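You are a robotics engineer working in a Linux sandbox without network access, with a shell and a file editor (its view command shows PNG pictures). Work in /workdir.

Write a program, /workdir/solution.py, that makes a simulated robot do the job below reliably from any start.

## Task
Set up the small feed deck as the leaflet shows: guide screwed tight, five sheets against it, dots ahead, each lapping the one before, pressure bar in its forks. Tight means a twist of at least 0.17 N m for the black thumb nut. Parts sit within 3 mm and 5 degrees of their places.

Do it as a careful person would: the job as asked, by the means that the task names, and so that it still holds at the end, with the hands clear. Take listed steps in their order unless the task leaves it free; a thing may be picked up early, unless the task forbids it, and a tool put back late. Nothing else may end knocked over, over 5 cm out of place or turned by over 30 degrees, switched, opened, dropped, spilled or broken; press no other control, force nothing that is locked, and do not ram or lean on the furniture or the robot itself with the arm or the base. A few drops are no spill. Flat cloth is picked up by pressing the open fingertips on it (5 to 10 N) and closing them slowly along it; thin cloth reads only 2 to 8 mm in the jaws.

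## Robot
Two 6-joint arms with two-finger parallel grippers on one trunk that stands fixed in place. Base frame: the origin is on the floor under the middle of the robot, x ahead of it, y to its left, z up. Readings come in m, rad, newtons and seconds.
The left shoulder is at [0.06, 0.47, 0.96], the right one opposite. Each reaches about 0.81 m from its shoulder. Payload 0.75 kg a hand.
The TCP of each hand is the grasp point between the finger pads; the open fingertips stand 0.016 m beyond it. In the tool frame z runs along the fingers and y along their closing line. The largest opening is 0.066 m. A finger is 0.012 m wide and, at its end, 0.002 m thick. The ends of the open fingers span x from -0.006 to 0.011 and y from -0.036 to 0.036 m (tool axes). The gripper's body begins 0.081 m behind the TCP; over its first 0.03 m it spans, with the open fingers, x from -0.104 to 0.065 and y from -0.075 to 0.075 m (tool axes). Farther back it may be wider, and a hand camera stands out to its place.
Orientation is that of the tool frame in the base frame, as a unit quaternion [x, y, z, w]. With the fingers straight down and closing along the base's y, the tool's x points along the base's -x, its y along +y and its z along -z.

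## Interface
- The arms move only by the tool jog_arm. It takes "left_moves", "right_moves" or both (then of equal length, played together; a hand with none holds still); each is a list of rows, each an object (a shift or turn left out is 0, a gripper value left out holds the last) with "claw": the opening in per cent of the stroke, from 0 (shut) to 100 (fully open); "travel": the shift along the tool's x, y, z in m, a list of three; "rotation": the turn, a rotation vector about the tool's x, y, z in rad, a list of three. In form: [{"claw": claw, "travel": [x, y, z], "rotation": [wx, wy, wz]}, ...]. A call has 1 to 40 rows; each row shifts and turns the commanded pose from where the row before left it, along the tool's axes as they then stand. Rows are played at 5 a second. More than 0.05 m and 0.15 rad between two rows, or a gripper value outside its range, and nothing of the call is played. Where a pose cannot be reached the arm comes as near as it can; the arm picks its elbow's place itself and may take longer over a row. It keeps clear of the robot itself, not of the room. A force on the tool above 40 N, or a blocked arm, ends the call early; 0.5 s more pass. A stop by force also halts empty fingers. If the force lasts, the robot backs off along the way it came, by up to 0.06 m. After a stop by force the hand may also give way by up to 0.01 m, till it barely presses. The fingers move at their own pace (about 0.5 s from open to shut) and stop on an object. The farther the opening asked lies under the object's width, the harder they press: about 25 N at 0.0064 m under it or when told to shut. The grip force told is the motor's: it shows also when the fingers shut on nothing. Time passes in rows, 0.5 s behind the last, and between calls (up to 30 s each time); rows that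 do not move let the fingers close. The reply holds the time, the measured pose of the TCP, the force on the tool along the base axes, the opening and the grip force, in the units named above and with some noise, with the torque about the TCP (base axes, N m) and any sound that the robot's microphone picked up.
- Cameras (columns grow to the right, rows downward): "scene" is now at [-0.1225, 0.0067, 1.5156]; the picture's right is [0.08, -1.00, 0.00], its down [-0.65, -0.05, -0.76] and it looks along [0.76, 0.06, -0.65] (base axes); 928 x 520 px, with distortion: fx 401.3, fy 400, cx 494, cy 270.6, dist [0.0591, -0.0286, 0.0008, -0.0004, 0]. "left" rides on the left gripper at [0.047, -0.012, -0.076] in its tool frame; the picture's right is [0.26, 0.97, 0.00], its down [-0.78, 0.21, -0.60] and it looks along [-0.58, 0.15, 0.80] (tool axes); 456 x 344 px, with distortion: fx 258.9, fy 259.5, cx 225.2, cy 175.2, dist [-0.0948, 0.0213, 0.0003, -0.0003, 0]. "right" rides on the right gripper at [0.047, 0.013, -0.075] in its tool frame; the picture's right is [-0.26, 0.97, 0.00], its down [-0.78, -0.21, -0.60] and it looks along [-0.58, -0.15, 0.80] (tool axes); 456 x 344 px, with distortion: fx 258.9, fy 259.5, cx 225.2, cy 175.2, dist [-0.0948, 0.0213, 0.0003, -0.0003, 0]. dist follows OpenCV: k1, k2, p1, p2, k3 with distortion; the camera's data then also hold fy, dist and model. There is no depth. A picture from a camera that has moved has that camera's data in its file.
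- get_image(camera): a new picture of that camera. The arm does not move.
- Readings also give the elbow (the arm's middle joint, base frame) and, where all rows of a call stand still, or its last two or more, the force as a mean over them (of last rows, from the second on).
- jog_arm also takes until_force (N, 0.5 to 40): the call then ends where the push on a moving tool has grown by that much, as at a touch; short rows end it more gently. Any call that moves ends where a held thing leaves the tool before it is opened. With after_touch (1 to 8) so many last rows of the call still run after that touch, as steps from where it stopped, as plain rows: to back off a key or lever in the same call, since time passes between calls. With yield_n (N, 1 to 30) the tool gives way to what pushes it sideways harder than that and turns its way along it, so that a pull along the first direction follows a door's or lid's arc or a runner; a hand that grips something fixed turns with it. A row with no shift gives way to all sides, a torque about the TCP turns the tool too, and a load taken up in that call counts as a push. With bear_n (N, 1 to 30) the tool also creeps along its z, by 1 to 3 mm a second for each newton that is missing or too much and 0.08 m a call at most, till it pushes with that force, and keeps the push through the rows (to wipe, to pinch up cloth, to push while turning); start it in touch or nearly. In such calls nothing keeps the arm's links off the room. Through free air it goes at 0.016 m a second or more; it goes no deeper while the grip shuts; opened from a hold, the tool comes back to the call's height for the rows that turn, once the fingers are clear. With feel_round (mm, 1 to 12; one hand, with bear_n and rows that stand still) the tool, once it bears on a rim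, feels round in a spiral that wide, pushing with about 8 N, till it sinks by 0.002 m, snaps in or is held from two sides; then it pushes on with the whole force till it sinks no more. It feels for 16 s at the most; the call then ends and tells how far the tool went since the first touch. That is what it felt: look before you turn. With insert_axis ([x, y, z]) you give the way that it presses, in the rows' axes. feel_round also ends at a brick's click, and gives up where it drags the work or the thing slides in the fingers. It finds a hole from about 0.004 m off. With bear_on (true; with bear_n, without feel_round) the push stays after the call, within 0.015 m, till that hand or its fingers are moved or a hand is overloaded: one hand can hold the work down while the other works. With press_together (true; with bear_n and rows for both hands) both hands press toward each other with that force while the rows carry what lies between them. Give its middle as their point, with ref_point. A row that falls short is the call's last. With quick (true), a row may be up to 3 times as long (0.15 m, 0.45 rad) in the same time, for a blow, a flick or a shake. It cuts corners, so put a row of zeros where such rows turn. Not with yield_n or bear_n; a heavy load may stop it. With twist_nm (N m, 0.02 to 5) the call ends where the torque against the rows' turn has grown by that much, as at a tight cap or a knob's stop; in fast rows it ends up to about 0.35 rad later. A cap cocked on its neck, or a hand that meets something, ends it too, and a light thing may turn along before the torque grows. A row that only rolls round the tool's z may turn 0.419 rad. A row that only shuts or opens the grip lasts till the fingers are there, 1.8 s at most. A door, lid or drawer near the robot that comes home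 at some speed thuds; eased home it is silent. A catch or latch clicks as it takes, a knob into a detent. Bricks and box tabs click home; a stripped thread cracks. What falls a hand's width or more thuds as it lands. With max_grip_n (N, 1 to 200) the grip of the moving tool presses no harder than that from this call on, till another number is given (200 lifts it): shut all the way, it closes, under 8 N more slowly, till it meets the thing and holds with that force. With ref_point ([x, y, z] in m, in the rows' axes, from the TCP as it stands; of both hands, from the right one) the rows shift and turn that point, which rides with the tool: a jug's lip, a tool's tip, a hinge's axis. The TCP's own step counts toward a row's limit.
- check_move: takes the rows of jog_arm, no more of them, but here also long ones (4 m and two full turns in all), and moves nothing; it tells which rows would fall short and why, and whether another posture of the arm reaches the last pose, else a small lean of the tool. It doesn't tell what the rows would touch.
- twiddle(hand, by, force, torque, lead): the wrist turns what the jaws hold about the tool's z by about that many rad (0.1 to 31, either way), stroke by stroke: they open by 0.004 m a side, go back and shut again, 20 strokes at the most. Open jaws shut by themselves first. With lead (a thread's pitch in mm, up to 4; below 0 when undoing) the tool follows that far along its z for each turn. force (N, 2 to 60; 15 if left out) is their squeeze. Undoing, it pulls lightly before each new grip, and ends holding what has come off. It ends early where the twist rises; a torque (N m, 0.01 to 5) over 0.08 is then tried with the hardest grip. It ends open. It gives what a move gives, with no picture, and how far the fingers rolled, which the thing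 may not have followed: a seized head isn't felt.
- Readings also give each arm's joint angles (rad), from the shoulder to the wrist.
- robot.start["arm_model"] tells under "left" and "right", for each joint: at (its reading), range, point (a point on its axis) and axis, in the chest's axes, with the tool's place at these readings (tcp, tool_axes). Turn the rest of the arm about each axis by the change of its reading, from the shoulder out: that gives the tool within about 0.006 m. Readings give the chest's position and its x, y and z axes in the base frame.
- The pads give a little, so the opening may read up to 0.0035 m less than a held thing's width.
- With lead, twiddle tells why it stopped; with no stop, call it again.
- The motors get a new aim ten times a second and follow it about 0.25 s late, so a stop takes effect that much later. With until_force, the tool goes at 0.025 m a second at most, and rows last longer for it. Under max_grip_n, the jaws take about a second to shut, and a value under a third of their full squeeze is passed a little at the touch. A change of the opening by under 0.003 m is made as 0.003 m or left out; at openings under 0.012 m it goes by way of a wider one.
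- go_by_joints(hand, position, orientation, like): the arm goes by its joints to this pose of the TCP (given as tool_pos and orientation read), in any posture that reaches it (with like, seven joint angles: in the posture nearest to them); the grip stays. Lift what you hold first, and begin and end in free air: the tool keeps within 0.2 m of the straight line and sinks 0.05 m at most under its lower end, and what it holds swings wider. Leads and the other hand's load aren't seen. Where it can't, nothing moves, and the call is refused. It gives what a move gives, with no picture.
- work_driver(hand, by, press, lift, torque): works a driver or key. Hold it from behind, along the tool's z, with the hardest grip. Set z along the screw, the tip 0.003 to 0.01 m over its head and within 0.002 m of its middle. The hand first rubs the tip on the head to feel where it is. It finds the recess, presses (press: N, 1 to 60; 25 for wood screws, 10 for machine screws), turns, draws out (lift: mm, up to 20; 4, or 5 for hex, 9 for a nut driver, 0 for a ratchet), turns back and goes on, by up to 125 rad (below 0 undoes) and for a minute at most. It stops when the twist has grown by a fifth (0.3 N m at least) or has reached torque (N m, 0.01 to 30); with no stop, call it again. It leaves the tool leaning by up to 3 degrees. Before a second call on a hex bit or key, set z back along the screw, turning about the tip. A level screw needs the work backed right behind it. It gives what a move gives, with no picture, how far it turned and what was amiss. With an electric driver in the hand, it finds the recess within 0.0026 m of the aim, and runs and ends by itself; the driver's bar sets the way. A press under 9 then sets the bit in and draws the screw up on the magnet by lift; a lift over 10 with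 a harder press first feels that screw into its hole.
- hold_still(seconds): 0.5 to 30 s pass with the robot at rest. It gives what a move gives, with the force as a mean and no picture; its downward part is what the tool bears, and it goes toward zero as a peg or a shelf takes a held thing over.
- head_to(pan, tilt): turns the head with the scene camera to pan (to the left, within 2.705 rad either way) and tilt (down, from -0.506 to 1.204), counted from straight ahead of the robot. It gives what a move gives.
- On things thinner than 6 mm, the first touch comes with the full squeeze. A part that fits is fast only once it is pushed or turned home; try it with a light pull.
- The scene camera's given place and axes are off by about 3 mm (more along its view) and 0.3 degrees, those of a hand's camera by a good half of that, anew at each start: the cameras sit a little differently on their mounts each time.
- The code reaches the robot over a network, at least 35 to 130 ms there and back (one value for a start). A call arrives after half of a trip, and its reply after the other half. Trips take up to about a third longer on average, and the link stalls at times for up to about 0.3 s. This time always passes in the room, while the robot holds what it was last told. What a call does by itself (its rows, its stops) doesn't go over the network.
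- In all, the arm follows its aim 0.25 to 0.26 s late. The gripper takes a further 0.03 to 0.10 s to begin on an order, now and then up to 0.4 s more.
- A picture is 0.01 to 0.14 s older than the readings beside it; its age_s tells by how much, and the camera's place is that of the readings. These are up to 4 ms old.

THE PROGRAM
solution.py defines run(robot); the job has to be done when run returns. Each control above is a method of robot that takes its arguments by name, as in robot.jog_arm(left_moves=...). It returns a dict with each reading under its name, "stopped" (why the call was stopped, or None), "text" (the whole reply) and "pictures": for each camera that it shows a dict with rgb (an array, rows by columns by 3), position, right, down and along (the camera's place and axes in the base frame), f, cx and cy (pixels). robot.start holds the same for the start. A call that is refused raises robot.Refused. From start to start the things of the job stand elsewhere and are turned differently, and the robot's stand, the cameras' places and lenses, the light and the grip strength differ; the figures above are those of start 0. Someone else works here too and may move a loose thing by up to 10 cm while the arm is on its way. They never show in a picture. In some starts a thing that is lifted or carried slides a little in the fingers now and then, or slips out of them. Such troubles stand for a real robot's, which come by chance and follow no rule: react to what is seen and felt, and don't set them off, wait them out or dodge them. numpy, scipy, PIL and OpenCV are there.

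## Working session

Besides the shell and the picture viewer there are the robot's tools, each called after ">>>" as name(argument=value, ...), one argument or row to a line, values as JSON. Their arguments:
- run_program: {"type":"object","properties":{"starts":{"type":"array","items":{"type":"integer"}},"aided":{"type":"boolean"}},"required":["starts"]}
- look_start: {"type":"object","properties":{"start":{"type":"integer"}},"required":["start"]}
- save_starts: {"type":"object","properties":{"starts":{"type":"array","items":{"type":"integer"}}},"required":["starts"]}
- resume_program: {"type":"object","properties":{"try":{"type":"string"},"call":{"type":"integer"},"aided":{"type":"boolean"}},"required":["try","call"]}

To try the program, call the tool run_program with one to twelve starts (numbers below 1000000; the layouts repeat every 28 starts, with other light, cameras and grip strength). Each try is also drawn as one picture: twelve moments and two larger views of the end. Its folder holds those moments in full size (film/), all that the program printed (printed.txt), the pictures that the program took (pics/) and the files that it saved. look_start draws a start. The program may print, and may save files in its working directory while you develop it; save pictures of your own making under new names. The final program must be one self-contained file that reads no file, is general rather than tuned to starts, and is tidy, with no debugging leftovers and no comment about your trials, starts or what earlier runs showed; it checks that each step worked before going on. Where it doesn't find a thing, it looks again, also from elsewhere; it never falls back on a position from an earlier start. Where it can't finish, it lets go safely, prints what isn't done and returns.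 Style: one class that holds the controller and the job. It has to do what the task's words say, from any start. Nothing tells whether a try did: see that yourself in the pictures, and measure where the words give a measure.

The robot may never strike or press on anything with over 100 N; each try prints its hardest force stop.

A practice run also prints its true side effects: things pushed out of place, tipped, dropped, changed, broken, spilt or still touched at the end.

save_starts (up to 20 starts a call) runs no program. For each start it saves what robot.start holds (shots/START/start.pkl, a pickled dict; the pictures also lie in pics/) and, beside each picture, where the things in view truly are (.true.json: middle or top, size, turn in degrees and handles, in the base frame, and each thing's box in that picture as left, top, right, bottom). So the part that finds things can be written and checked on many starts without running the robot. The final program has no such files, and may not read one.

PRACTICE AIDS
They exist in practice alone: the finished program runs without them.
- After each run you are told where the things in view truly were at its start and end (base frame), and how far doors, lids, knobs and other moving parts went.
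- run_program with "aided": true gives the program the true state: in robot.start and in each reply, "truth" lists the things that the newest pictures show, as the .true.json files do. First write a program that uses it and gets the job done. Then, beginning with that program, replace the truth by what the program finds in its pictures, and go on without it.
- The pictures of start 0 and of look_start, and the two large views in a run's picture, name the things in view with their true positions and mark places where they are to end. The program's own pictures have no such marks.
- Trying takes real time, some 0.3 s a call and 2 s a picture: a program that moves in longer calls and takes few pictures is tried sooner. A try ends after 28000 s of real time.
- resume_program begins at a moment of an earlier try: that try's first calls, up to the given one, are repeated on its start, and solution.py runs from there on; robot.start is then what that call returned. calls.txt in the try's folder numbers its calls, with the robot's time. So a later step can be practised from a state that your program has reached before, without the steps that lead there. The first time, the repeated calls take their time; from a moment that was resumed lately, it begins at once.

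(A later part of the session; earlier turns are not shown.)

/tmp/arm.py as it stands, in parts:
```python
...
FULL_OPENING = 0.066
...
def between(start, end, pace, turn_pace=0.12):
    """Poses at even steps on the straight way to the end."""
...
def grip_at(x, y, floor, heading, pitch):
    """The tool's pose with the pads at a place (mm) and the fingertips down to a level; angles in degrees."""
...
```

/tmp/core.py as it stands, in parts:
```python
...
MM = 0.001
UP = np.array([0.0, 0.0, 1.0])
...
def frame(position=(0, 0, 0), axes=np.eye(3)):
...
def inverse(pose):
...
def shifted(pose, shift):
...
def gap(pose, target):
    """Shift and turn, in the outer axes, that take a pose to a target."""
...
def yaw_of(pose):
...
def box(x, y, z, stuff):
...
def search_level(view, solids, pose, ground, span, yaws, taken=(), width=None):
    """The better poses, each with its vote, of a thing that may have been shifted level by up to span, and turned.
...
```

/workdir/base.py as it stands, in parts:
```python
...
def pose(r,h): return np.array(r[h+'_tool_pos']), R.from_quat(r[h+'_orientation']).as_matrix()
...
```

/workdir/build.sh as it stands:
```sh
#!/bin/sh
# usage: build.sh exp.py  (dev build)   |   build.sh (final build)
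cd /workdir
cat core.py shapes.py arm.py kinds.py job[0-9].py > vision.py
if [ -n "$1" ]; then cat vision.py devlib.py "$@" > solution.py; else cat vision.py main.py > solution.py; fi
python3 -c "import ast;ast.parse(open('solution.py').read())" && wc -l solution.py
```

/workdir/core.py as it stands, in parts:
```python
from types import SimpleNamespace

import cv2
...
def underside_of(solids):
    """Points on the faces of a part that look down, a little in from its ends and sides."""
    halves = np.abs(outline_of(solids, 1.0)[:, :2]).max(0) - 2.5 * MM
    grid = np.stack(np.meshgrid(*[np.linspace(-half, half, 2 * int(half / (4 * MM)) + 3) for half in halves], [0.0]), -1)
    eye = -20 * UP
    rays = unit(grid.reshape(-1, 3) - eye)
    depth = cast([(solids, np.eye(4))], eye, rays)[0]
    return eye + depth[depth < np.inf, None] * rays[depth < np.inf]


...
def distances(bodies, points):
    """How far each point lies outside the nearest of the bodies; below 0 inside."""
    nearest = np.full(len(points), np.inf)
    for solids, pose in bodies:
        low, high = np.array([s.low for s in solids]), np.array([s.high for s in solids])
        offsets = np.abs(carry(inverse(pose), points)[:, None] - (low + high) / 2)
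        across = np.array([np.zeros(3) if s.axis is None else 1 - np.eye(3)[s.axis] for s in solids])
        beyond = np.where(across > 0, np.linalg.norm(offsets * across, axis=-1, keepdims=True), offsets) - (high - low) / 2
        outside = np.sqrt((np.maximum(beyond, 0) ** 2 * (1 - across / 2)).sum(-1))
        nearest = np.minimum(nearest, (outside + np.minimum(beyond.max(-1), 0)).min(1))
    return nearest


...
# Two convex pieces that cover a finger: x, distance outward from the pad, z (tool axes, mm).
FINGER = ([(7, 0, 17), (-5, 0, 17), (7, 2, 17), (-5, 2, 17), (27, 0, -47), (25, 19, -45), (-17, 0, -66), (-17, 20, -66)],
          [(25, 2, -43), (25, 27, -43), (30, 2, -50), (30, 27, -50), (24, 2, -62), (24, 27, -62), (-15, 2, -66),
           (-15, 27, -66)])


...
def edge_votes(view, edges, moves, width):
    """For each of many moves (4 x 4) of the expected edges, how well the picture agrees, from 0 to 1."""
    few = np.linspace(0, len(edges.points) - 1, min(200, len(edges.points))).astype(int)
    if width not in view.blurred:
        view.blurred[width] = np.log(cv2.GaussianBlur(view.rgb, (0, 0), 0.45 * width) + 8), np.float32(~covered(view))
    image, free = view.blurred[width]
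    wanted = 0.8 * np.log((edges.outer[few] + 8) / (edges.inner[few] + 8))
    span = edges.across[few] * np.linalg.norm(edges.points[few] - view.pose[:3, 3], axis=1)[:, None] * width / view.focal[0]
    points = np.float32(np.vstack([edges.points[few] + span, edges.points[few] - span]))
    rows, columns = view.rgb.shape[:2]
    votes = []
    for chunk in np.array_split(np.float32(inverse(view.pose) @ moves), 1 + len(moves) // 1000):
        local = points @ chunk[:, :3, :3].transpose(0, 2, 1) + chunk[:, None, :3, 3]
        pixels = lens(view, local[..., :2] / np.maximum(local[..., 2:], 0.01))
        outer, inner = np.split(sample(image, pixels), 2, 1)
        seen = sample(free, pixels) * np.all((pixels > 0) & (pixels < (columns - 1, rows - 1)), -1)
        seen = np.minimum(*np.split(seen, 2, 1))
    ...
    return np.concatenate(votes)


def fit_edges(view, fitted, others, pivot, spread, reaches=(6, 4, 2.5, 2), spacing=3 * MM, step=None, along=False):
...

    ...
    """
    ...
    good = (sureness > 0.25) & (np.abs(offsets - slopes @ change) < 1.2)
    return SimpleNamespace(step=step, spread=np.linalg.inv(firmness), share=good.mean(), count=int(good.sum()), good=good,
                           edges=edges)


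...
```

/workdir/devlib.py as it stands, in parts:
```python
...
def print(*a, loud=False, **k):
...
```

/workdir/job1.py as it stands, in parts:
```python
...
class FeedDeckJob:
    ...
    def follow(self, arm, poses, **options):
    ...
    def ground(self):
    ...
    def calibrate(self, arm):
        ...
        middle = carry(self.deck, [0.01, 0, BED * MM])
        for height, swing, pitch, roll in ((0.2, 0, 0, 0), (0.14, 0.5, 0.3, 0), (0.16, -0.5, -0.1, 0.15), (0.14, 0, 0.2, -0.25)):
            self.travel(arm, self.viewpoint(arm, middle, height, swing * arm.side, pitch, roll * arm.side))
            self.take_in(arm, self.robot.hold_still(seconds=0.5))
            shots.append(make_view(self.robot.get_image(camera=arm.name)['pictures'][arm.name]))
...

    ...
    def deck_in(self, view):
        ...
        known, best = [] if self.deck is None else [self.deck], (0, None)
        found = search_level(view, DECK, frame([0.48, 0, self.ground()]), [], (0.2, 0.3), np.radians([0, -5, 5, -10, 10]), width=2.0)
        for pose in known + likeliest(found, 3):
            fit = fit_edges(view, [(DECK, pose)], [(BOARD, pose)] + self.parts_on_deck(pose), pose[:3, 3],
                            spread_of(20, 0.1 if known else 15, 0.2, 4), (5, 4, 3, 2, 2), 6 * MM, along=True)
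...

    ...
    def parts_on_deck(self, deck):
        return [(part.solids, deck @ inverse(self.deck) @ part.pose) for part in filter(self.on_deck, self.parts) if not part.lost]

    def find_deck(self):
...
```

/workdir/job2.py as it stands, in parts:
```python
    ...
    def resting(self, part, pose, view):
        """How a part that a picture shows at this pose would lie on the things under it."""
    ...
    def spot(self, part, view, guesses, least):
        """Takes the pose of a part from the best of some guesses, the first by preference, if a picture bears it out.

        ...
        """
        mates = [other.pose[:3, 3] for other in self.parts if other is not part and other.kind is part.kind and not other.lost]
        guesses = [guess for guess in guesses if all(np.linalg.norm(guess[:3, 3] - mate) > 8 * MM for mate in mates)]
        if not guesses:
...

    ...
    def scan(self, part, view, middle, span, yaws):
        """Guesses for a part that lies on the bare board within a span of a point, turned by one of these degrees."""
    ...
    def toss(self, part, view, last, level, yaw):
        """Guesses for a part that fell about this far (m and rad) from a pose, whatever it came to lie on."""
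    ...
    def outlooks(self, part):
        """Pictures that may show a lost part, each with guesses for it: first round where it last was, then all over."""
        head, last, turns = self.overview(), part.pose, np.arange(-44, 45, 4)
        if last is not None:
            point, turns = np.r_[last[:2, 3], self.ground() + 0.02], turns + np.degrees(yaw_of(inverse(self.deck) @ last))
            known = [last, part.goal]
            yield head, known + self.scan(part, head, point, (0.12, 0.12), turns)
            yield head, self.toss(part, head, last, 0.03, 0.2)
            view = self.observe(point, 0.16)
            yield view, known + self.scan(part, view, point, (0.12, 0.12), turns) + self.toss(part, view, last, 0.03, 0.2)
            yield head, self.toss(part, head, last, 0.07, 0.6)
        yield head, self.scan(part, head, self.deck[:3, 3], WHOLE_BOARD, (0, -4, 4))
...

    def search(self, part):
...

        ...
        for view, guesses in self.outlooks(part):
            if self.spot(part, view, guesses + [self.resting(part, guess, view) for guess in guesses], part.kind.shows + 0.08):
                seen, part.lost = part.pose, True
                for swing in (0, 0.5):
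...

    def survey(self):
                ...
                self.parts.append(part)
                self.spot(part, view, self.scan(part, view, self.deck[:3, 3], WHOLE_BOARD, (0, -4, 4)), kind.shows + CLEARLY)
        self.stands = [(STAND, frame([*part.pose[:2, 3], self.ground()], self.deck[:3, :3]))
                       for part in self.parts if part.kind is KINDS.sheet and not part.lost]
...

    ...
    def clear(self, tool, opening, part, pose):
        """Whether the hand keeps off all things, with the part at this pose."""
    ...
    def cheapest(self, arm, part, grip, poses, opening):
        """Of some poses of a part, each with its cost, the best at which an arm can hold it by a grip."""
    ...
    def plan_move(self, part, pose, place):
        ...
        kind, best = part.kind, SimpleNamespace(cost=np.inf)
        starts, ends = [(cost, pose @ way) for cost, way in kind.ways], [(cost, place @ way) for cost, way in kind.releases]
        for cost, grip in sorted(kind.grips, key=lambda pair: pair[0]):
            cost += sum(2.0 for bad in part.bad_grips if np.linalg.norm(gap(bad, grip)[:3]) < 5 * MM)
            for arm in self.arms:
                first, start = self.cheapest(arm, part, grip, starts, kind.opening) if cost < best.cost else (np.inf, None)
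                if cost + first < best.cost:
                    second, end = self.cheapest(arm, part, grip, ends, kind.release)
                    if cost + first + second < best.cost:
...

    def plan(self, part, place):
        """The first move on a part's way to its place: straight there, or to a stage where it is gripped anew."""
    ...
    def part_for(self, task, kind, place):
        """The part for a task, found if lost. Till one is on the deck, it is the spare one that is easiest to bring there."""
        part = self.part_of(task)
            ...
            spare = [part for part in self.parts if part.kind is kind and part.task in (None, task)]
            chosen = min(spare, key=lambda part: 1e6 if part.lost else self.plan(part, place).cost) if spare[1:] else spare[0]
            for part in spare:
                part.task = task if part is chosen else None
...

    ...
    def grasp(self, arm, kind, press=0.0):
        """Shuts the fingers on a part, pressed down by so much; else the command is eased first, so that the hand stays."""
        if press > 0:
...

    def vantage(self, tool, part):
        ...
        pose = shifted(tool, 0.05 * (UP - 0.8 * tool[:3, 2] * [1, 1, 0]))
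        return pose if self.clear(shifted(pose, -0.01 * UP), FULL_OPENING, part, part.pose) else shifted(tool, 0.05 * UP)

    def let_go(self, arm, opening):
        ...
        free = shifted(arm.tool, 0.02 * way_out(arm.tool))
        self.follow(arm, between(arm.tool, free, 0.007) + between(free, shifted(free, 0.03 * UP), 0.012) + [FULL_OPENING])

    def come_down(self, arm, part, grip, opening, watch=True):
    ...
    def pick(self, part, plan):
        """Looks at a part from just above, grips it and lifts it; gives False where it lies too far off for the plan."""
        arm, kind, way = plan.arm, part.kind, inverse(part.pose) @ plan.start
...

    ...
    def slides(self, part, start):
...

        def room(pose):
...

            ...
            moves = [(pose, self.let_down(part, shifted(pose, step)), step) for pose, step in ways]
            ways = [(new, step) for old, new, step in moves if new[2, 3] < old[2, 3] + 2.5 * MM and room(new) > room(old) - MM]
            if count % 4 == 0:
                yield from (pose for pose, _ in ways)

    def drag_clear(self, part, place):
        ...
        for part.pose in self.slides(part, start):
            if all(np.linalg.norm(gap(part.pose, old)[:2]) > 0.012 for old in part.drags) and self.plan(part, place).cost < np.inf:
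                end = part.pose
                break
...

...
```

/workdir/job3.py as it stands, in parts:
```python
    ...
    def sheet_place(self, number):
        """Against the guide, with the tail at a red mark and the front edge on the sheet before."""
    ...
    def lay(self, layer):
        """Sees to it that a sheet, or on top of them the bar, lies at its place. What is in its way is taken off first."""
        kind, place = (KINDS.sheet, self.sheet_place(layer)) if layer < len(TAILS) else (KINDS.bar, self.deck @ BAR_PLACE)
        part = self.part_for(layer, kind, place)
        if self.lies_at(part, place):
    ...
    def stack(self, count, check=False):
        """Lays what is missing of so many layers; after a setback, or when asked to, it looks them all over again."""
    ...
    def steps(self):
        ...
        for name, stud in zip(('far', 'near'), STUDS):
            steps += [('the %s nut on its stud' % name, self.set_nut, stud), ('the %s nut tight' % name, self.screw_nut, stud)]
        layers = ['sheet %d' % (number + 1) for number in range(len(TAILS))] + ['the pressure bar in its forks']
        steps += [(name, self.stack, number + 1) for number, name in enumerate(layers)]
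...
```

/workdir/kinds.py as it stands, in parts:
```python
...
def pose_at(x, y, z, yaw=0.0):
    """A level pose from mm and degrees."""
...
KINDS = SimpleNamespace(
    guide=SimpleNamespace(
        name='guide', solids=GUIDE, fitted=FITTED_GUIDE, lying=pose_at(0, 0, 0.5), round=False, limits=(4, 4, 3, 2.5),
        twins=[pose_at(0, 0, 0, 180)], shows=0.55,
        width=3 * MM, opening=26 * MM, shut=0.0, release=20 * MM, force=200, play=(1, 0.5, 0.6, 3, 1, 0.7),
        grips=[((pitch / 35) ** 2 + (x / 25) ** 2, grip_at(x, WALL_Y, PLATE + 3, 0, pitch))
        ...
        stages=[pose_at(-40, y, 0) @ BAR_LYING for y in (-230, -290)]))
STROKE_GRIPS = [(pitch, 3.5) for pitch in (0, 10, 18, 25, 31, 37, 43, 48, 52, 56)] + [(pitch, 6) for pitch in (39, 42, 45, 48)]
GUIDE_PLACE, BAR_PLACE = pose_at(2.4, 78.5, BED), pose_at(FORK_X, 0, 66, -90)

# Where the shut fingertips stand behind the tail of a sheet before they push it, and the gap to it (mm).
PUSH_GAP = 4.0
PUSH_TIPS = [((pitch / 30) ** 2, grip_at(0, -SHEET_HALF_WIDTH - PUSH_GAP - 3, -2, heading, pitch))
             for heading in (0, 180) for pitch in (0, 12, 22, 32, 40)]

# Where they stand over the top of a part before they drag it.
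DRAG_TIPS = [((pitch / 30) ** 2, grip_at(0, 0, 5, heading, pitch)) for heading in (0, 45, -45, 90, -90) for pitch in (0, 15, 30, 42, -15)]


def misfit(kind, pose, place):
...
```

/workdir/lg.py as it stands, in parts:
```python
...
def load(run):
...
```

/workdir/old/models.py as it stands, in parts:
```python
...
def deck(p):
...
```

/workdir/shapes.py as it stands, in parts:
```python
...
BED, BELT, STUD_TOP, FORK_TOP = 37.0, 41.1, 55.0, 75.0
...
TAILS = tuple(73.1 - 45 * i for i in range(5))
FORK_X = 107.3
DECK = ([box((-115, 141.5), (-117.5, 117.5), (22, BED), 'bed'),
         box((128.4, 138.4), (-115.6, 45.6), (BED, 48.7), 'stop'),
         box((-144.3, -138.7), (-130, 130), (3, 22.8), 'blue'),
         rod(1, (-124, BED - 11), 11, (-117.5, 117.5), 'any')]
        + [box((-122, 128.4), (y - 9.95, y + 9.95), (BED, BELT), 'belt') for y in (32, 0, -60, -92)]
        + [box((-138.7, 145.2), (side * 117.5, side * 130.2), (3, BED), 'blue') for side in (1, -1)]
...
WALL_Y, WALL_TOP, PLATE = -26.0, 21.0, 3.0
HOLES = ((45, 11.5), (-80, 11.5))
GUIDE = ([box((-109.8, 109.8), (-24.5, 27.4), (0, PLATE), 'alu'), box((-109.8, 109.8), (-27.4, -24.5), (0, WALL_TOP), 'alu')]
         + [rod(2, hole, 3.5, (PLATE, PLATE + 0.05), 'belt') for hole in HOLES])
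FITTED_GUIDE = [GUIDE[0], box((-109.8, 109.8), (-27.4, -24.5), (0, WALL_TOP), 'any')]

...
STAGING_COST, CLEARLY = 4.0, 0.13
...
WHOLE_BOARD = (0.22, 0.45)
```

```bash
cd /workdir && cat devlib.py full.py ch.py sl2.py && ls runs/062_start132 && cat runs/062_start132/printed.txt | head -80
```

```text
# ================================================================ development only
import pickle, time, copy, traceback, os
np.set_printoptions(suppress=True, precision=2, linewidth=200)
LOG = []      # pictures
STATE = {'calls': 0}
_print = print
TRACE = open('trace.txt', 'w')


def print(*a, loud=False, **k):
    _print(*a, file=TRACE, flush=True, **k)
    if loud or STATE.get('loud', True) or str(a[0]).startswith(('Setback', 'Not done', 'The feed')):
        _print(*a, **k)


def mm(pose):
    return np.r_[pose[:3, 3] * 1000, np.degrees(turn_of(pose))]


def gmm(a, b):
    g = gap(a, b)
    return np.r_[g[:3] * 1000, np.degrees(g[3:])]


RNG = np.random.default_rng()


def inject(kw):
    job = STATE.get('job')
    arm = next((a for a in job.arms if a.held), None) if job else None
    if arm is None:
        STATE['fuse'] = None
        return False
    rows = kw.get(arm.name + '_moves')
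    kind = arm.held.kind
    if STATE.get('fuse') is None:
        go = RNG.random() < DROPS.get(kind.name, 0) and STATE.get('dropped', 0) < DROPS.get('max', 5) and STATE.get('n' + kind.name, 0) < DROPS.get('each', 3)
        STATE['fuse'] = int(RNG.integers(*DROPS.get('rows', (2, 26)))) if go else 10 ** 6
    if not rows or 'bear_n' in kw:
        return False
    if STATE['fuse'] >= len(rows):
        STATE['fuse'] -= len(rows)
        return False
    k = STATE['fuse']
    STATE['fuse'] = 10 ** 6
    STATE['dropped'] = STATE.get('dropped', 0) + 1
    STATE['n' + kind.name] = STATE.get('n' + kind.name, 0) + 1
    rows = [dict(r) for r in rows[:k + 3]]
    rows[k]['claw'] = min(100.0, 100 * (kind.width + 0.012) / 0.066)
    kw[arm.name + '_moves'] = rows + [{}, {'claw': 0.0}]
    print('   INJECT drop of %s at call %d row %d' % (kind.name, STATE['calls'] + 1, k))
    STATE.setdefault('drops', []).append(kind.name[0])
    return True


class Spy:
    def __init__(self, robot):
        self._r = robot
        self.start = robot.start
        self.Refused = robot.Refused
        self.last = robot.start
        self.truth = robot.start.get('truth')

    def __getattr__(self, name):
        f = getattr(self._r, name)

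        def call(**kw):
            cut = inject(kw) if name == 'jog_arm' else False
            r = f(**kw)
            if cut:
                r['stopped'] = 'the held thing has left the tool (injected)'
            STATE['calls'] += 1
            if 'truth' in r:
                self.truth = r['truth']
            if name == 'get_image':
                LOG.append(dict(call=STATE['calls'], cam=kw['camera'], picture=r['pictures'][kw['camera']], truth=r.get('truth'), fits=[],
                                last={k: v for k, v in self.last.items() if k not in ('pictures', 'truth', 'text')}))
            elif 'time_s' in r:
                self.last = r
                if r.get('stopped'):
                    print('   [%d] %s stopped: %s' % (STATE['calls'], name, r['stopped']))
                if 'out of reach' in r['text']:
                    print('   [%d] CLIP %s' % (STATE['calls'], [l for l in r['text'].split('\n') if 'out of reach' in l][0][-110:]))
                if 'sound' in r and r['sound']:
                    print('   [%d] sound: %s' % (STATE['calls'], r['sound']))
            return r
        return call


_fit_edges = fit_edges


def fit_edges(view, fitted, others, pivot, spread, *a, **k):
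    r = _fit_edges(view, fitted, others, pivot, spread, *a, **k)
    for i in range(len(LOG) - 1, max(-1, len(LOG) - 8), -1):
        e = LOG[i]
        if e['picture']['rgb'].shape == view.rgb.shape and np.array_equal(e['picture']['rgb'][::40, ::40], view.rgb[::40, ::40]):
            name = next((n for n in ('DECK', 'GUIDE', 'FITTED_GUIDE', 'NUT', 'SHEET', 'BAR') if len(globals()[n]) == len(fitted[0][0]) and np.allclose(globals()[n][0].high, fitted[0][0][0].high)), '?')
            e['fits'].append(dict(name=name, pose=view.pose.copy(), hidden=view.hidden, fitted=copy.deepcopy([p for _, p in fitted]), step=r.step, share=r.share, count=r.count,
                                  pivot=np.array(pivot), spread=spread,
                                  px=r.edges.pixels if hasattr(r, 'edges') else np.zeros((0, 2)), good=r.good))
            if STATE.get('verbose', True):
                print('      pic %d %s fit %s share %.2f n %d step %s' % (i, e['cam'], name, r.share, r.count, np.r_[r.step[:3] * 1000, np.degrees(r.step[3:])].round(1)))
            break
    return r


def checkpoint(job, name):
    state = {k: v for k, v in vars(job).items() if k != 'robot'}
    pickle.dump((STATE['calls'], state), open('ck_%s.pkl' % name, 'wb'))
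    print('== checkpoint %s at call %d, t %.0f' % (name, STATE['calls'], job.robot.last['time_s']))


def restore(cls, robot, path):
    job = cls.__new__(cls)
    STATE['calls'], state = pickle.load(open(path, 'rb'))
    vars(job).update(state)
    job.robot = robot
    for p in job.parts:
        p.kind = getattr(KINDS, p.kind.name)
        vars(p).setdefault('elusive', False), vars(p).setdefault('turns', 0.0), vars(p).setdefault('drags', [])
    return job


def part_of(job, name, i=0):
    return [p for p in job.parts if p.kind.name == name][i]


def ondeck(job, pose):
    return mm(inverse(job.deck) @ pose)


def truth_of(job, name, near=None):
    T = [t for t in (job.robot.truth or []) if name in t['name']]
    if near is not None:
        T.sort(key=lambda t: np.linalg.norm(np.array(t['centre']) - near))
    return T


def run(robot):
    spy = Spy(robot)
    t0 = time.process_time()
    try:
        dev_run(spy)
    except Exception:
        print(traceback.format_exc()[-700:], loud=True)
    finally:
        pickle.dump(LOG, open('log.pkl', 'wb'))
        print('calls %d pictures %d cpu %.0f t %.0f' % (STATE['calls'], len(LOG), time.process_time() - t0, spy.last['time_s']), loud=True)


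def tr(job, name, near=None):
    return [(t['centre'], t['yaw'], t['tilt']) for t in truth_of(job, name, near)[:1]]


RESUME = None
DROPS = {}
UPTO = 99
STATE['verbose'] = True
STATE['loud'] = False


def report(job):
    for p in job.parts:
        if not p.lost and job.deck is not None:
            print('   %s %s %s' % (p.kind.name, p.task, ondeck(job, p.pose)))


def traced(cls, names):
    def wrap(name):
        f = getattr(cls, name)

        def g(self, *a, **k):
            c0 = STATE['calls']
            try:
                r = f(self, *a, **k)
            except Exception as e:
                print('  [%d-%d] %s raised %s' % (c0, STATE['calls'], name, e))
                raise
            extra = ''
            arm = next((x for x in a if isinstance(x, SimpleNamespace) and hasattr(x, 'side')), None)
            if name == 'settle':
                extra = '%s %s' % (r, gmm(a[1], arm.tool))
            elif name in ('plan',):
                extra = 'inf' if r.cost == np.inf else '%s cost %.1f staged %s grip %s end %s' % (r.arm.name, r.cost, r.staged, mm(r.grip), ondeck(self, r.end))
            elif name == 'plan_strokes':
                extra = 'inf' if r.cost == np.inf else '%s pitch %.0f from %.0f to %.0f' % (r.arm.name, np.degrees(np.arccos(-r.grip[2, 2])), np.degrees(r.first), np.degrees(r.last))
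            elif name == 'stroke':
                p = a[1]
                last = self.robot.last
                extra = 'turns %.2f %s %s w %.1f miss %s F %s T %s' % (a[0].turns, r, [t['yaw'] for t in truth_of(self, 'nut', a[0].pose[:3, 3])[:1]], 1000 * p.arm.width, 1000 * ((p.arm.tool @ inverse(p.grip))[:3, 3] - a[0].pose[:3, 3]), last[p.arm.name + '_wrist_force'], last[p.arm.name + '_wrist_torque'])
            elif name in ('check_hold', 'lower'):
                last = self.robot.last
                extra = str(r) + ' held %s w %.1f F %s' % (ondeck(self, arm.held.pose), 1000 * arm.width, last[arm.name + '_wrist_force'])
            elif name in ('recognise', 'lies_at', 'search', 'push_sheet', 'drag_clear') and a[0].pose is not None:
                extra = '%s %s %s' % (r, a[0].kind.name, ondeck(self, a[0].pose))
                if self.robot.truth:
                    e = held_error(self, None, a[0])
                    extra += ' err %s' % (e if e is None else e.round(1))
            elif name in ('droop', 'locate_hand'):
                extra = str(r)
            print('  [%d-%d] %s %s' % (c0, STATE['calls'], name, extra))
            return r
        setattr(cls, name, g)
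    for name in names:
        wrap(name)


traced(FeedDeckJob, 'drag_clear put_aside settle plan plan_strokes stroke check_hold lower recognise lies_at pick let_go search free_hands travel push_sheet'.split())


CENTRE = dict(guide=(0, 0, 10.5), nut=(0, 0, 7), sheet=(0, 0, 1.3), bar=(0, 0, 0))
_play = FeedDeckJob.play


def held_error(job, arm, part):
    c = carry(part.pose, np.array(CENTRE[part.kind.name]) * MM)
    T = truth_of(job, part.kind.name, c)
    d = [t for t in (job.robot.truth or []) if t['name'] == 'small feed deck']
    if d:
        STATE['deck_off'] = np.array(d[0]['centre']) - carry(job.deck, [0, 0, 0.038])
    if not T or np.linalg.norm(T[0]['centre'] - c) > 0.2:
        return None
    return np.r_[(T[0]['centre'] - c - STATE.get('deck_off', 0)) * 1000, T[0]['tilt'], np.degrees(np.arccos(min(part.pose[2, 2], 1))), T[0]['yaw'], np.degrees(yaw_of(part.pose))]


def play(self, arm, aims, **options):
    part = arm.held
    try:
        return _play(self, arm, aims, **options)
    finally:
        if part and self.robot.truth:
            e = held_error(self, arm, part)
            if e is not None:
                print('         held %d %s err %s w %.1f z %.0f' % (STATE['calls'], part.kind.name, e.round(1), 1000 * arm.width, ondeck(self, part.pose)[2]))


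FeedDeckJob.play = play


_steer = FeedDeckJob.steer


def steer(self, arm, path, **options):
    lead = arm.lead
    r = _steer(self, arm, path, **options)
    J = [j for j in path if not np.isscalar(j)]
    if J:
        now = joints_for(arm.side, arm.read)
        f = lambda v: str((1000 * v).round().astype(int).tolist()).replace(' ', '')
        print('         steer %d want %s miss %s lead %s way %s reach %.0f' % (STATE['calls'], f(J[-1] - r[1]), f(now - J[-1]), f(lead), f(r[2] / 1000), 1000 * np.linalg.norm(wrist_of(arm.side, arm.aim))))
    return r


FeedDeckJob.steer = steer


def verdict(job):
    job.overview()
    T = job.robot.truth
    if not T:
        return
    d = [t for t in T if t['name'] == 'small feed deck'][0]
    D = frame([d['centre'][0], d['centre'][1], 0.736], about('z', yaw_of(job.deck)))
    out = []
    for name, places in (('guide', [(2.0, 78.5, 46)]), ('nut', [(47.4, 90, 46), (-77.6, 90, 46)]), ('bar', [(107.3, 0, 66.5)]),
                         ('sheet', [(100 - 45 * k, -30, 44 if k else 42) for k in range(5)])):
        P = [carry(inverse(D), t['centre']) * 1000 for t in T if name in t['name']]
        for place in places:
            if P:
                e = min((p - place for p in P), key=np.linalg.norm)
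                out.append('%s%s' % (name[0], '.' if np.hypot(*e[:2]) < 1.5 and abs(e[2]) < 1.2 else str(e.round().astype(int).tolist()).replace(' ', '')))
            else:
                out.append(name[0] + '?')
    print(' '.join(out), loud=True)


def dev_run(robot):
    job, first = FeedDeckJob(robot) if not RESUME else restore(FeedDeckJob, robot, RESUME[0]), RESUME[1] if RESUME else 0
    STATE['job'] = job
    steps = job.steps()
    done = []
    for i, step in list(enumerate(steps))[first:UPTO]:
        print('#### step %d %s' % (i, step[0]))
        if not job.attempt(*step[1:]):
            break
        done.append(i)
        if i == 0:
            print('deck', mm(job.deck))
            report(job)
        checkpoint(job, str(i + 1))
    job.attempt(job.withdraw)
    report(job)
    print('done', done[-1:], ''.join(STATE.get('drops', [])), loud=True)
    verdict(job)
import sys,glob,re
for d in sorted(glob.glob('runs/%s*'%sys.argv[1])):
    L=open(d+'/trace.txt').read().split('\n')
    out=[]
    picked=False
    for i,l in enumerate(L):
        if '] pick' in l and 'raised' not in l: picked=True
        if 'raised' in l and 'slipped' in l and ('travel' in l or 'pick' in l): out.append('DROP-'+l.split('the ')[1][0]); picked=False
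        if '] check_hold' in l and picked and 'raised' not in l:
            picked=False
            fits=[x for x in L[max(0,i-3):i] if ' fit ' in x and 'DECK' not in x]
            if fits:
                f=fits[0]
                name=f.split(' fit ')[1].split()[0]
                v=[float(x) for x in re.findall(r'-?\d+\.?\d*',f.split('step')[1])]
                out.append('%s%.1f/%.0f'%(name[0].lower(),v[2],(v[3]**2+v[4]**2)**.5))
    print(d[5:],' '.join(out))
import sys,glob,re
for pre in sys.argv[1:]:
  for d in sorted(glob.glob('runs/%s*'%pre)):
    try: L=open(d+'/trace.txt').read().split('\n')
    except: continue
    T={}
    for l in open(d+'/calls.txt'):
        p=l.split()
        if p and p[0].isdigit(): T[int(p[0])]=float(p[1])
    out=[];picks=0;lift=None;kind=''
    for i,l in enumerate(L):
        m=re.match(r'\s+\[(\d+)-(\d+)\] pick (.*)',l)
        if m and (not m.group(3).strip() or 'slipped' in l): picks+=1; lift=int(m.group(2))
        m=re.match(r'\s+\[(\d+)\] jog_arm stopped: stopped in row (\d+).*held thing left',l)
        if m and 'inject' not in l:
            c=int(m.group(1)); nxt=[x for x in L[i:i+8] if 'slipped' in x]
            if not nxt: continue
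            k=nxt[0].split('the ')[-2].split()[0][0] if 'the ' in nxt[0] else '?'
            l0=c if any('pick raised' in x for x in L[i:i+4]) else lift
            if l0 is None: continue
            out.append('%s+%d r%s t%.1f'%(k,c-l0,m.group(2),T[c]-T[l0-1]))
    print(d[5:],picks,'|',' | '.join(out))
calls.txt
ck_1.pkl
ck_10.pkl
ck_11.pkl
ck_12.pkl
ck_13.pkl
ck_2.pkl
ck_3.pkl
ck_4.pkl
ck_5.pkl
ck_6.pkl
ck_7.pkl
ck_8.pkl
ck_9.pkl
film
film.png
log.pkl
pics
printed.txt
solution.py
trace.txt
Setback: the sheet slipped out of the fingers.
Setback: the sheet slipped out of the fingers.
Setback: the sheet slipped out of the fingers.
done [12] 
calls 546 pictures 95 cpu 166 t 1108
```

```bash
cd /workdir && cat > gf.py <<'EOF'
import sys,glob,pickle,numpy as np
for pre in sys.argv[1:]:
    for d in sorted(glob.glob('runs/%s*'%pre)):
        try: L=pickle.load(open(d+'/log.pkl','rb'))
        except Exception as e: print(d,e); continue
        out=[]
        for e in L:
            l=e['last']
            for a in ('left','right'):
                w=l[a+'_gripper_width']
                if 0.048<w<0.058: out.append('%s%.1f/%.1f'%(a[0],1000*w,l[a+'_gripper_force']))
        print(d[5:],' '.join(out[::2]))
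EOF
python3 gf.py 050 062; python3 sl2.py 047 050 062
```

```text
050_start112 l53.6/7.9 r53.6/6.3 r53.6/7.9 r53.6/6.3 l53.6/7.5 r53.6/7.9 l53.6/7.5 l53.6/7.2
050_start113 l53.6/7.5 l53.6/6.8 r53.6/7.0 l53.6/6.7 l53.6/7.1
050_start114 l53.5/7.8 l53.5/7.3 l53.5/8.2 l53.5/6.0 l53.5/8.3
050_start115 l53.6/6.8 r53.6/6.4 r53.6/7.1 l53.6/6.5 r53.6/6.5 l53.6/6.4 l53.6/6.7
050_start116 l53.6/7.8 r53.6/7.0 r53.6/7.9 l53.6/8.5 r53.6/5.2 l53.6/7.8
050_start117 l53.6/5.8 l53.6/7.7 l53.6/5.1 l53.6/7.9 l53.6/7.8
050_start118 r53.6/8.6 l53.6/7.8 l53.6/7.1 l53.6/6.6 l53.6/8.5
050_start119 l53.4/7.9 r53.4/7.8 l53.4/7.0 l53.4/8.3 l53.4/7.8 l53.4/7.1
050_start120 l53.5/8.2 l53.5/7.9 l53.5/8.1 l53.5/7.6 l53.5/8.5
050_start121 
050_start122 r53.5/6.4 l53.5/6.6 l53.5/6.5 l53.5/6.8 l53.5/6.4
050_start123 l53.5/7.2 l53.5/7.9 r53.5/8.2 r53.5/7.5 l53.5/7.6
062_start124 l53.6/7.5 r53.6/7.9 r53.6/7.4 l53.6/8.0 r53.6/7.4 r53.6/8.4 l53.6/8.4
062_start125 l53.4/6.9 l53.4/8.2 l53.4/8.0 l53.6/5.1 l53.4/7.6
062_start126 l53.4/6.8 r53.4/7.4 r53.4/7.5 l53.4/7.5 l53.4/7.0 l53.4/7.2
062_start127 l53.6/7.6 l53.3/8.3 l53.6/7.4 l53.6/6.3 l53.6/6.3
062_start128 l53.5/7.7 l53.5/7.7 l53.5/7.7 l53.5/4.6 l53.5/8.1 l53.5/7.9
062_start129 l53.4/7.6 l53.4/7.0 l53.6/6.0 l53.6/8.2 l53.6/7.7
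062_start130 r53.5/7.4 r53.5/7.0 r53.5/7.8 l53.5/8.3 r53.5/6.7 l53.5/8.0 l53.5/7.8
062_start131 l53.6/6.1 l53.6/6.6 l53.6/6.6 l53.6/6.5 l53.6/6.6
062_start132 l53.6/6.0 l53.6/7.2 l53.6/6.4 l53.6/7.0 l53.6/6.8
062_start133 l53.4/7.9 l53.4/7.9 l53.4/7.6 l53.4/8.2 l53.7/6.6
062_start134 l53.6/6.2 l53.4/7.8 l53.4/8.6 l53.4/7.7 l53.4/7.8
062_start135 l53.4/8.1 r53.5/7.4 r53.5/8.4 l53.5/8.3 l53.6/5.8 r53.5/7.8
047_start100 24 | s+1 r8 t4.1 | s+1 r17 t6.2 | s+4 r1 t9.2
047_start101 11 | n+0 r4 t2.2 | s+1 r16 t6.3
047_start102 17 | n+1 r8 t3.9 | s+1 r16 t6.5 | s+1 r1 t3.3
047_start103 9 | 
047_start104 9 | 
047_start105 13 | 
047_start106 10 | s+1 r14 t5.7
047_start107 11 | 
047_start108 9 | 
047_start109 11 | s+1 r21 t7.7
047_start110 11 | s+1 r1 t2.8 | b+1 r5 t3.8
047_start111 10 | 
050_start112 13 | 
050_start113 11 | s+1 r20 t7.0
050_start114 9 | 
050_start115 13 | s+1 r7 t3.8
050_start116 11 | 
050_start117 9 | 
050_start118 9 | 
050_start119 10 | 
050_start120 11 | 
050_start121 3 | 
050_start122 10 | s+1 r6 t4.6
050_start123 13 | n+0 r4 t1.9 | n+1 r7 t4.0 | s+1 r20 t6.9 | s+1 r18 t6.5
062_start124 15 | s+0 r4 t2.0
062_start125 12 | s+1 r12 t5.0
062_start126 11 | 
062_start127 13 | s+1 r9 t4.6 | s+1 r1 t2.5 | s+1 r15 t5.9
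062_start128 15 | s+3 r1 t7.1
062_start129 10 | s+1 r10 t4.6
062_start130 12 | 
062_start131 9 | 
062_start132 12 | s+1 r6 t3.8 | s+1 r4 t3.6 | s+1 r7 t4.2
062_start133 11 | 
062_start134 10 | 
062_start135 12 | s+1 r21 t6.5
```

```bash
cd /workdir && ./build.sh && cat > unused.py <<'EOF'
import ast,re,collections
src=open('solution.py').read()
t=ast.parse(src)
loads=collections.Counter()
for n in ast.walk(t):
    if isinstance(n,ast.Name) and isinstance(n.ctx,ast.Load): loads[n.id]+=1
    if isinstance(n,ast.Attribute) and isinstance(n.ctx,ast.Load): loads[n.attr]+=1
for n in t.body:
    if isinstance(n,ast.FunctionDef) and not loads[n.name]: print('unused fn',n.name)
    if isinstance(n,ast.Assign):
        for x in ast.walk(n):
            if isinstance(x,ast.Name) and isinstance(x.ctx,ast.Store) and not loads[x.id]: print('unused const',x.id)
    if isinstance(n,ast.ClassDef):
        for m in n.body:
            if isinstance(m,ast.FunctionDef) and not loads[m.name]: print('unused method',m.name)
for f in ast.walk(t):
    if isinstance(f,ast.FunctionDef):
        st={x.id for x in ast.walk(f) if isinstance(x,ast.Name) and isinstance(x.ctx,ast.Store)}|{a.arg for a in f.args.args}
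        ld={x.id for x in ast.walk(f) if isinstance(x,ast.Name) and isinstance(x.ctx,ast.Load)}
        u=st-ld-{'_','self'}
        if u: print('unused locals in',f.name,u)
for n in ast.walk(t):
    if isinstance(n,ast.Call) and getattr(n.func,'id','')=='SimpleNamespace':
        for k in n.keywords:
            if k.arg and not loads[k.arg]: print('unused field',k.arg)
    if isinstance(n,ast.Attribute) and isinstance(n.ctx,ast.Store) and not loads[n.attr]: print('unused attr',n.attr)
import builtins
defined={x.id for x in ast.walk(t) if isinstance(x,ast.Name) and isinstance(x.ctx,ast.Store)}|{x.name for x in ast.walk(t) if isinstance(x,(ast.FunctionDef,ast.ClassDef))}|{x.arg for x in ast.walk(t) if isinstance(x,ast.arg)}|{(a.asname or a.name) for x in ast.walk(t) if isinstance(x,(ast.Import,ast.ImportFrom)) for a in x.names}|{x.name for x in ast.walk(t) if isinstance(x,ast.ExceptHandler)}
for x in ast.walk(t):
    if isinstance(x,ast.Name) and x.id not in defined and not hasattr(builtins,x.id): print('undefined',x.id)
for i,l in enumerate(src.split('\n'),1):
    if len(l)>120: print(i,len(l),l.strip()[:60])
EOF
python3 unused.py
```

```text
1839 solution.py
unused method __init__
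135 121 grid = np.stack(np.meshgrid(*[np.linspace(-half, half, 2 * i
194 123 beyond = np.where(across > 0, np.linalg.norm(offsets * acros
203 121 FINGER = ([(7, 0, 17), (-5, 0, 17), (7, 2, 17), (-5, 2, 17),
358 124 span = edges.across[few] * np.linalg.norm(edges.points[few] 
397 122 return SimpleNamespace(step=step, spread=np.linalg.inv(firmn
478 125 GUIDE = ([box((-109.8, 109.8), (-24.5, 27.4), (0, PLATE), 'a
527 125 OUTLINE = (((-2.86, 33, 12), (-14.17, 33, -42)), ((0, 33, 16
528 121 (((-1.62, 33, 12), (-6.46, 33, -42)), ((0, 33, 15.39), (7, 3
709 127 STROKE_GRIPS = [(pitch, 3.5) for pitch in (0, 10, 18, 25, 31
718 138 DRAG_TIPS = [((pitch / 30) ** 2, grip_at(0, 0, 5, heading, p
1046 129 for height, swing, pitch, roll in ((0.2, 0, 0, 0), (0.14, 0.
1072 133 found = search_level(view, DECK, frame([0.48, 0, self.ground
1087 131 return [(part.solids, deck @ inverse(self.deck) @ part.pose)
1160 127 mates = [other.pose[:3, 3] for other in self.parts if other 
1215 121 """Pictures that may show a lost part, each with guesses for
1218 122 point, turns = np.r_[last[:2, 3], self.ground() + 0.02], tur
1223 122 yield view, known + self.scan(part, view, point, (0.12, 0.12
1238 127 if self.spot(part, view, guesses + [self.resting(part, guess
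1261 125 self.spot(part, view, self.scan(part, view, self.deck[:3, 3]
1316 124 starts, ends = [(cost, pose @ way) for cost, way in kind.way
1320 123 first, start = self.cheapest(arm, part, grip, starts, kind.o
1347 126 """The part for a task, found if lost. Till one is on the de
1353 126 chosen = min(spare, key=lambda part: 1e6 if part.lost else s
1368 124 """Shuts the fingers on a part, pressed down by so much; els
1379 121 return pose if self.clear(shifted(pose, -0.01 * UP), FULL_OP
1386 122 self.follow(arm, between(arm.tool, free, 0.007) + between(fr
1406 121 """Looks at a part from just above, grips it and lifts it; g
1515 127 ways = [(new, step) for old, new, step in moves if new[2, 3]
1523 131 if all(np.linalg.norm(gap(part.pose, old)[:2]) > 0.012 for o
1762 123 """Sees to it that a sheet, or on top of them the bar, lies 
1763 122 kind, place = (KINDS.sheet, self.sheet_place(layer)) if laye
1819 127 steps += [('the %s nut on its stud' % name, self.set_nut, st
```

```bash
cd /workdir && cp solution.py /tmp/before.py && cat ed.py && cat > wrap.py <<'EOF'
def sub(f,a,b):
    s=open(f).read(); assert s.count(a)==1,(f,a,s.count(a)); open(f,'w').write(s.replace(a,b))
sub('core.py',"""    grid = np.stack(np.meshgrid(*[np.linspace(-half, half, 2 * int(half / (4 * MM)) + 3) for half in halves], [0.0]), -1)
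""","""    sweeps = [np.linspace(-half, half, 2 * int(half / (4 * MM)) + 3) for half in halves]
    grid = np.stack(np.meshgrid(*sweeps, [0.0]), -1)
""")
sub('core.py',"""        beyond = np.where(across > 0, np.linalg.norm(offsets * across, axis=-1, keepdims=True), offsets) - (high - low) / 2
""","""        radii = np.linalg.norm(offsets * across, axis=-1, keepdims=True)
        beyond = np.where(across > 0, radii, offsets) - (high - low) / 2
""")
sub('core.py',"""FINGER = ([(7, 0, 17), (-5, 0, 17), (7, 2, 17), (-5, 2, 17), (27, 0, -47), (25, 19, -45), (-17, 0, -66), (-17, 20, -66)],
          [(25, 2, -43), (25, 27, -43), (30, 2, -50), (30, 27, -50), (24, 2, -62), (24, 27, -62), (-15, 2, -66),
           (-15, 27, -66)])
""","""FINGER = ([(7, 0, 17), (-5, 0, 17), (7, 2, 17), (-5, 2, 17),
           (27, 0, -47), (25, 19, -45), (-17, 0, -66), (-17, 20, -66)],
          [(25, 2, -43), (25, 27, -43), (30, 2, -50), (30, 27, -50),
           (24, 2, -62), (24, 27, -62), (-15, 2, -66), (-15, 27, -66)])
""")
sub('core.py',"""    span = edges.across[few] * np.linalg.norm(edges.points[few] - view.pose[:3, 3], axis=1)[:, None] * width / view.focal[0]
""","""    distance = np.linalg.norm(edges.points[few] - view.pose[:3, 3], axis=1)
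    span = edges.across[few] * distance[:, None] * width / view.focal[0]
""")
sub('core.py',"""    return SimpleNamespace(step=step, spread=np.linalg.inv(firmness), share=good.mean(), count=int(good.sum()), good=good,
                           edges=edges)
""","""    return SimpleNamespace(step=step, spread=np.linalg.inv(firmness), share=good.mean(), count=int(good.sum()),
                           good=good, edges=edges)
""")
sub('core.py',"from types import SimpleNamespace\n",'''"""Sets up the small feed deck: guide, two thumb nuts, five lapped sheets, pressure bar.

Things are found by laying the edges of simple solid models onto the pictures. The deck serves as the landmark by
which the hands' cameras correct the arms' readings. Every step is checked, and tried anew after a setback.
"""
from types import SimpleNamespace
''')
sub('shapes.py',"""GUIDE = ([box((-109.8, 109.8), (-24.5, 27.4), (0, PLATE), 'alu'), box((-109.8, 109.8), (-27.4, -24.5), (0, WALL_TOP), 'alu')]
""","""GUIDE = ([box((-109.8, 109.8), (-24.5, 27.4), (0, PLATE), 'alu'),
          box((-109.8, 109.8), (-27.4, -24.5), (0, WALL_TOP), 'alu')]
""")
sub('arm.py',"""OUTLINE = (((-2.86, 33, 12), (-14.17, 33, -42)), ((0, 33, 16.42), (7, 33, 16.41)), ((9.3, 33.24, 13), (17.2, 48.86, -25))), \\
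          (((-1.62, 33, 12), (-6.46, 33, -42)), ((0, 33, 15.39), (7, 33, 15.05)), ((9.3, 34.63, 13), (17.2, 50.14, -25)))
""","""OUTLINE = ((((-2.86, 33, 12), (-14.17, 33, -42)), ((0, 33, 16.42), (7, 33, 16.41)),
            ((9.3, 33.24, 13), (17.2, 48.86, -25))),
           (((-1.62, 33, 12), (-6.46, 33, -42)), ((0, 33, 15.39), (7, 33, 15.05)),
            ((9.3, 34.63, 13), (17.2, 50.14, -25))))
""")
sub('kinds.py',"""STROKE_GRIPS = [(pitch, 3.5) for pitch in (0, 10, 18, 25, 31, 37, 43, 48, 52, 56)] + [(pitch, 6) for pitch in (39, 42, 45, 48)]
GUIDE_PLACE, BAR_PLACE = pose_at(2.4, 78.5, BED), pose_at(FORK_X, 0, 66, -90)
""","""GUIDE_PLACE, BAR_PLACE = pose_at(2.4, 78.5, BED), pose_at(FORK_X, 0, 66, -90)

# Grips for turning a nut: the tool's pitch (degrees), and how high its tips stay over the nut's underside (mm).
STROKE_GRIPS = ([(pitch, 3.5) for pitch in (0, 10, 18, 25, 31, 37, 43, 48, 52, 56)]
                + [(pitch, 6) for pitch in (39, 42, 45, 48)])
""")
sub('kinds.py',"""DRAG_TIPS = [((pitch / 30) ** 2, grip_at(0, 0, 5, heading, pitch)) for heading in (0, 45, -45, 90, -90) for pitch in (0, 15, 30, 42, -15)]
""","""DRAG_TIPS = [((pitch / 30) ** 2, grip_at(0, 0, 5, heading, pitch))
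             for heading in (0, 45, -45, 90, -90) for pitch in (0, 15, 30, 42, -15)]
""")
sub('job1.py',"""        for height, swing, pitch, roll in ((0.2, 0, 0, 0), (0.14, 0.5, 0.3, 0), (0.16, -0.5, -0.1, 0.15), (0.14, 0, 0.2, -0.25)):
""","""        for height, swing, pitch, roll in ((0.2, 0, 0, 0), (0.14, 0.5, 0.3, 0), (0.16, -0.5, -0.1, 0.15),
                                           (0.14, 0, 0.2, -0.25)):
""")
sub('job1.py',"""        found = search_level(view, DECK, frame([0.48, 0, self.ground()]), [], (0.2, 0.3), np.radians([0, -5, 5, -10, 10]), width=2.0)
""","""        found = search_level(view, DECK, frame([0.48, 0, self.ground()]), [], (0.2, 0.3),
                             np.radians([0, -5, 5, -10, 10]), width=2.0)
""")
sub('job1.py',"""        return [(part.solids, deck @ inverse(self.deck) @ part.pose) for part in filter(self.on_deck, self.parts) if not part.lost]
""","""        return [(part.solids, deck @ inverse(self.deck) @ part.pose)
                for part in filter(self.on_deck, self.parts) if not part.lost]
""")
sub('job2.py',"""        mates = [other.pose[:3, 3] for other in self.parts if other is not part and other.kind is part.kind and not other.lost]
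""","""        mates = [other.pose[:3, 3] for other in self.parts
                 if other is not part and other.kind is part.kind and not other.lost]
""")
sub('job2.py','"""Pictures that may show a lost part, each with guesses for it: first round where it last was, then all over."""','"""Pictures that may show a lost part, with guesses for it: first round where it last was, then all over."""')
sub('job2.py',"""            point, turns = np.r_[last[:2, 3], self.ground() + 0.02], turns + np.degrees(yaw_of(inverse(self.deck) @ last))
            known = [last, part.goal]
""","""            point, known = np.r_[last[:2, 3], self.ground() + 0.02], [last, part.goal]
            turns = turns + np.degrees(yaw_of(inverse(self.deck) @ last))
""")
sub('job2.py',"""            yield view, known + self.scan(part, view, point, (0.12, 0.12), turns) + self.toss(part, view, last, 0.03, 0.2)
""","""            yield view, (known + self.scan(part, view, point, (0.12, 0.12), turns)
                         + self.toss(part, view, last, 0.03, 0.2))
""")
sub('job2.py',"""            if self.spot(part, view, guesses + [self.resting(part, guess, view) for guess in guesses], part.kind.shows + 0.08):
""","""            rested = [self.resting(part, guess, view) for guess in guesses]
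            if self.spot(part, view, guesses + rested, part.kind.shows + 0.08):
""")
sub('job2.py',"""                self.spot(part, view, self.scan(part, view, self.deck[:3, 3], WHOLE_BOARD, (0, -4, 4)), kind.shows + CLEARLY)
""","""                guesses = self.scan(part, view, self.deck[:3, 3], WHOLE_BOARD, (0, -4, 4))
                self.spot(part, view, guesses, kind.shows + CLEARLY)
""")
sub('job2.py',"""        starts, ends = [(cost, pose @ way) for cost, way in kind.ways], [(cost, place @ way) for cost, way in kind.releases]
""","""        starts = [(cost, pose @ way) for cost, way in kind.ways]
        ends = [(cost, place @ way) for cost, way in kind.releases]
""")
sub('job2.py',"""                first, start = self.cheapest(arm, part, grip, starts, kind.opening) if cost < best.cost else (np.inf, None)
                if cost + first < best.cost:
""","""                if cost >= best.cost:
                    break
                first, start = self.cheapest(arm, part, grip, starts, kind.opening)
                if cost + first < best.cost:
""")
sub('job2.py','"""The part for a task, found if lost. Till one is on the deck, it is the spare one that is easiest to bring there."""','"""The part for a task, found if lost. Till one is on the deck, it is the spare one easiest to bring there."""')
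sub('job2.py',"""            chosen = min(spare, key=lambda part: 1e6 if part.lost else self.plan(part, place).cost) if spare[1:] else spare[0]
""","""            chosen = spare[0]
            if len(spare) > 1:
                chosen = min(spare, key=lambda part: 1e6 if part.lost else self.plan(part, place).cost)
""")
sub('job2.py','"""Shuts the fingers on a part, pressed down by so much; else the command is eased first, so that the hand stays."""','"""Shuts the fingers on a part, pressed down by so much; else the command is eased, so that the hand stays."""')
sub('job2.py',"""        return pose if self.clear(shifted(pose, -0.01 * UP), FULL_OPENING, part, part.pose) else shifted(tool, 0.05 * UP)
""","""        free = self.clear(shifted(pose, -0.01 * UP), FULL_OPENING, part, part.pose)
        return pose if free else shifted(tool, 0.05 * UP)
""")
sub('job2.py',"""        self.follow(arm, between(arm.tool, free, 0.007) + between(free, shifted(free, 0.03 * UP), 0.012) + [FULL_OPENING])
""","""        above = shifted(free, 0.03 * UP)
        self.follow(arm, between(arm.tool, free, 0.007) + between(free, above, 0.012) + [FULL_OPENING])
""")
sub('job2.py','"""Looks at a part from just above, grips it and lifts it; gives False where it lies too far off for the plan."""','"""Looks at a part from just above, grips and lifts it; gives False where it lies too far off for the plan."""')
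sub('job2.py',"""            ways = [(new, step) for old, new, step in moves if new[2, 3] < old[2, 3] + 2.5 * MM and room(new) > room(old) - MM]
""","""            ways = [(new, step) for old, new, step in moves
                    if new[2, 3] < old[2, 3] + 2.5 * MM and room(new) > room(old) - MM]
""")
sub('job2.py',"""            if all(np.linalg.norm(gap(part.pose, old)[:2]) > 0.012 for old in part.drags) and self.plan(part, place).cost < np.inf:
""","""            untried = all(np.linalg.norm(gap(part.pose, old)[:2]) > 0.012 for old in part.drags)
            if untried and self.plan(part, place).cost < np.inf:
""")
sub('job3.py','"""Sees to it that a sheet, or on top of them the bar, lies at its place. What is in its way is taken off first."""','"""Sees to it that a sheet, or last the bar, lies at its place. What is in its way is taken off first."""')
sub('job3.py',"""        kind, place = (KINDS.sheet, self.sheet_place(layer)) if layer < len(TAILS) else (KINDS.bar, self.deck @ BAR_PLACE)
""","""        kind = KINDS.sheet if layer < len(TAILS) else KINDS.bar
        place = self.sheet_place(layer) if kind is KINDS.sheet else self.deck @ BAR_PLACE
""")
sub('job3.py',"""            steps += [('the %s nut on its stud' % name, self.set_nut, stud), ('the %s nut tight' % name, self.screw_nut, stud)]
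""","""            steps.append(('the %s nut on its stud' % name, self.set_nut, stud))
            steps.append(('the %s nut tight' % name, self.screw_nut, stud))
""")
EOF
python3 wrap.py && ./build.sh && python3 unused.py && python3 -c "import solution; print('imports')"
```

```text
def sub(path, a, b, count=1):
    s=open(path).read()
    assert a in s, (path, a[:70])
    open(path,'w').write(s.replace(a,b,count))
def span(path, start, end, new):
    """replace from start (incl.) up to end (excl.)"""
    s=open(path).read()
    i=s.index(start); j=s.index(end,i+1) if end else len(s)
    open(path,'w').write(s[:i]+new+s[j:])
1873 solution.py
unused method __init__
imports
```

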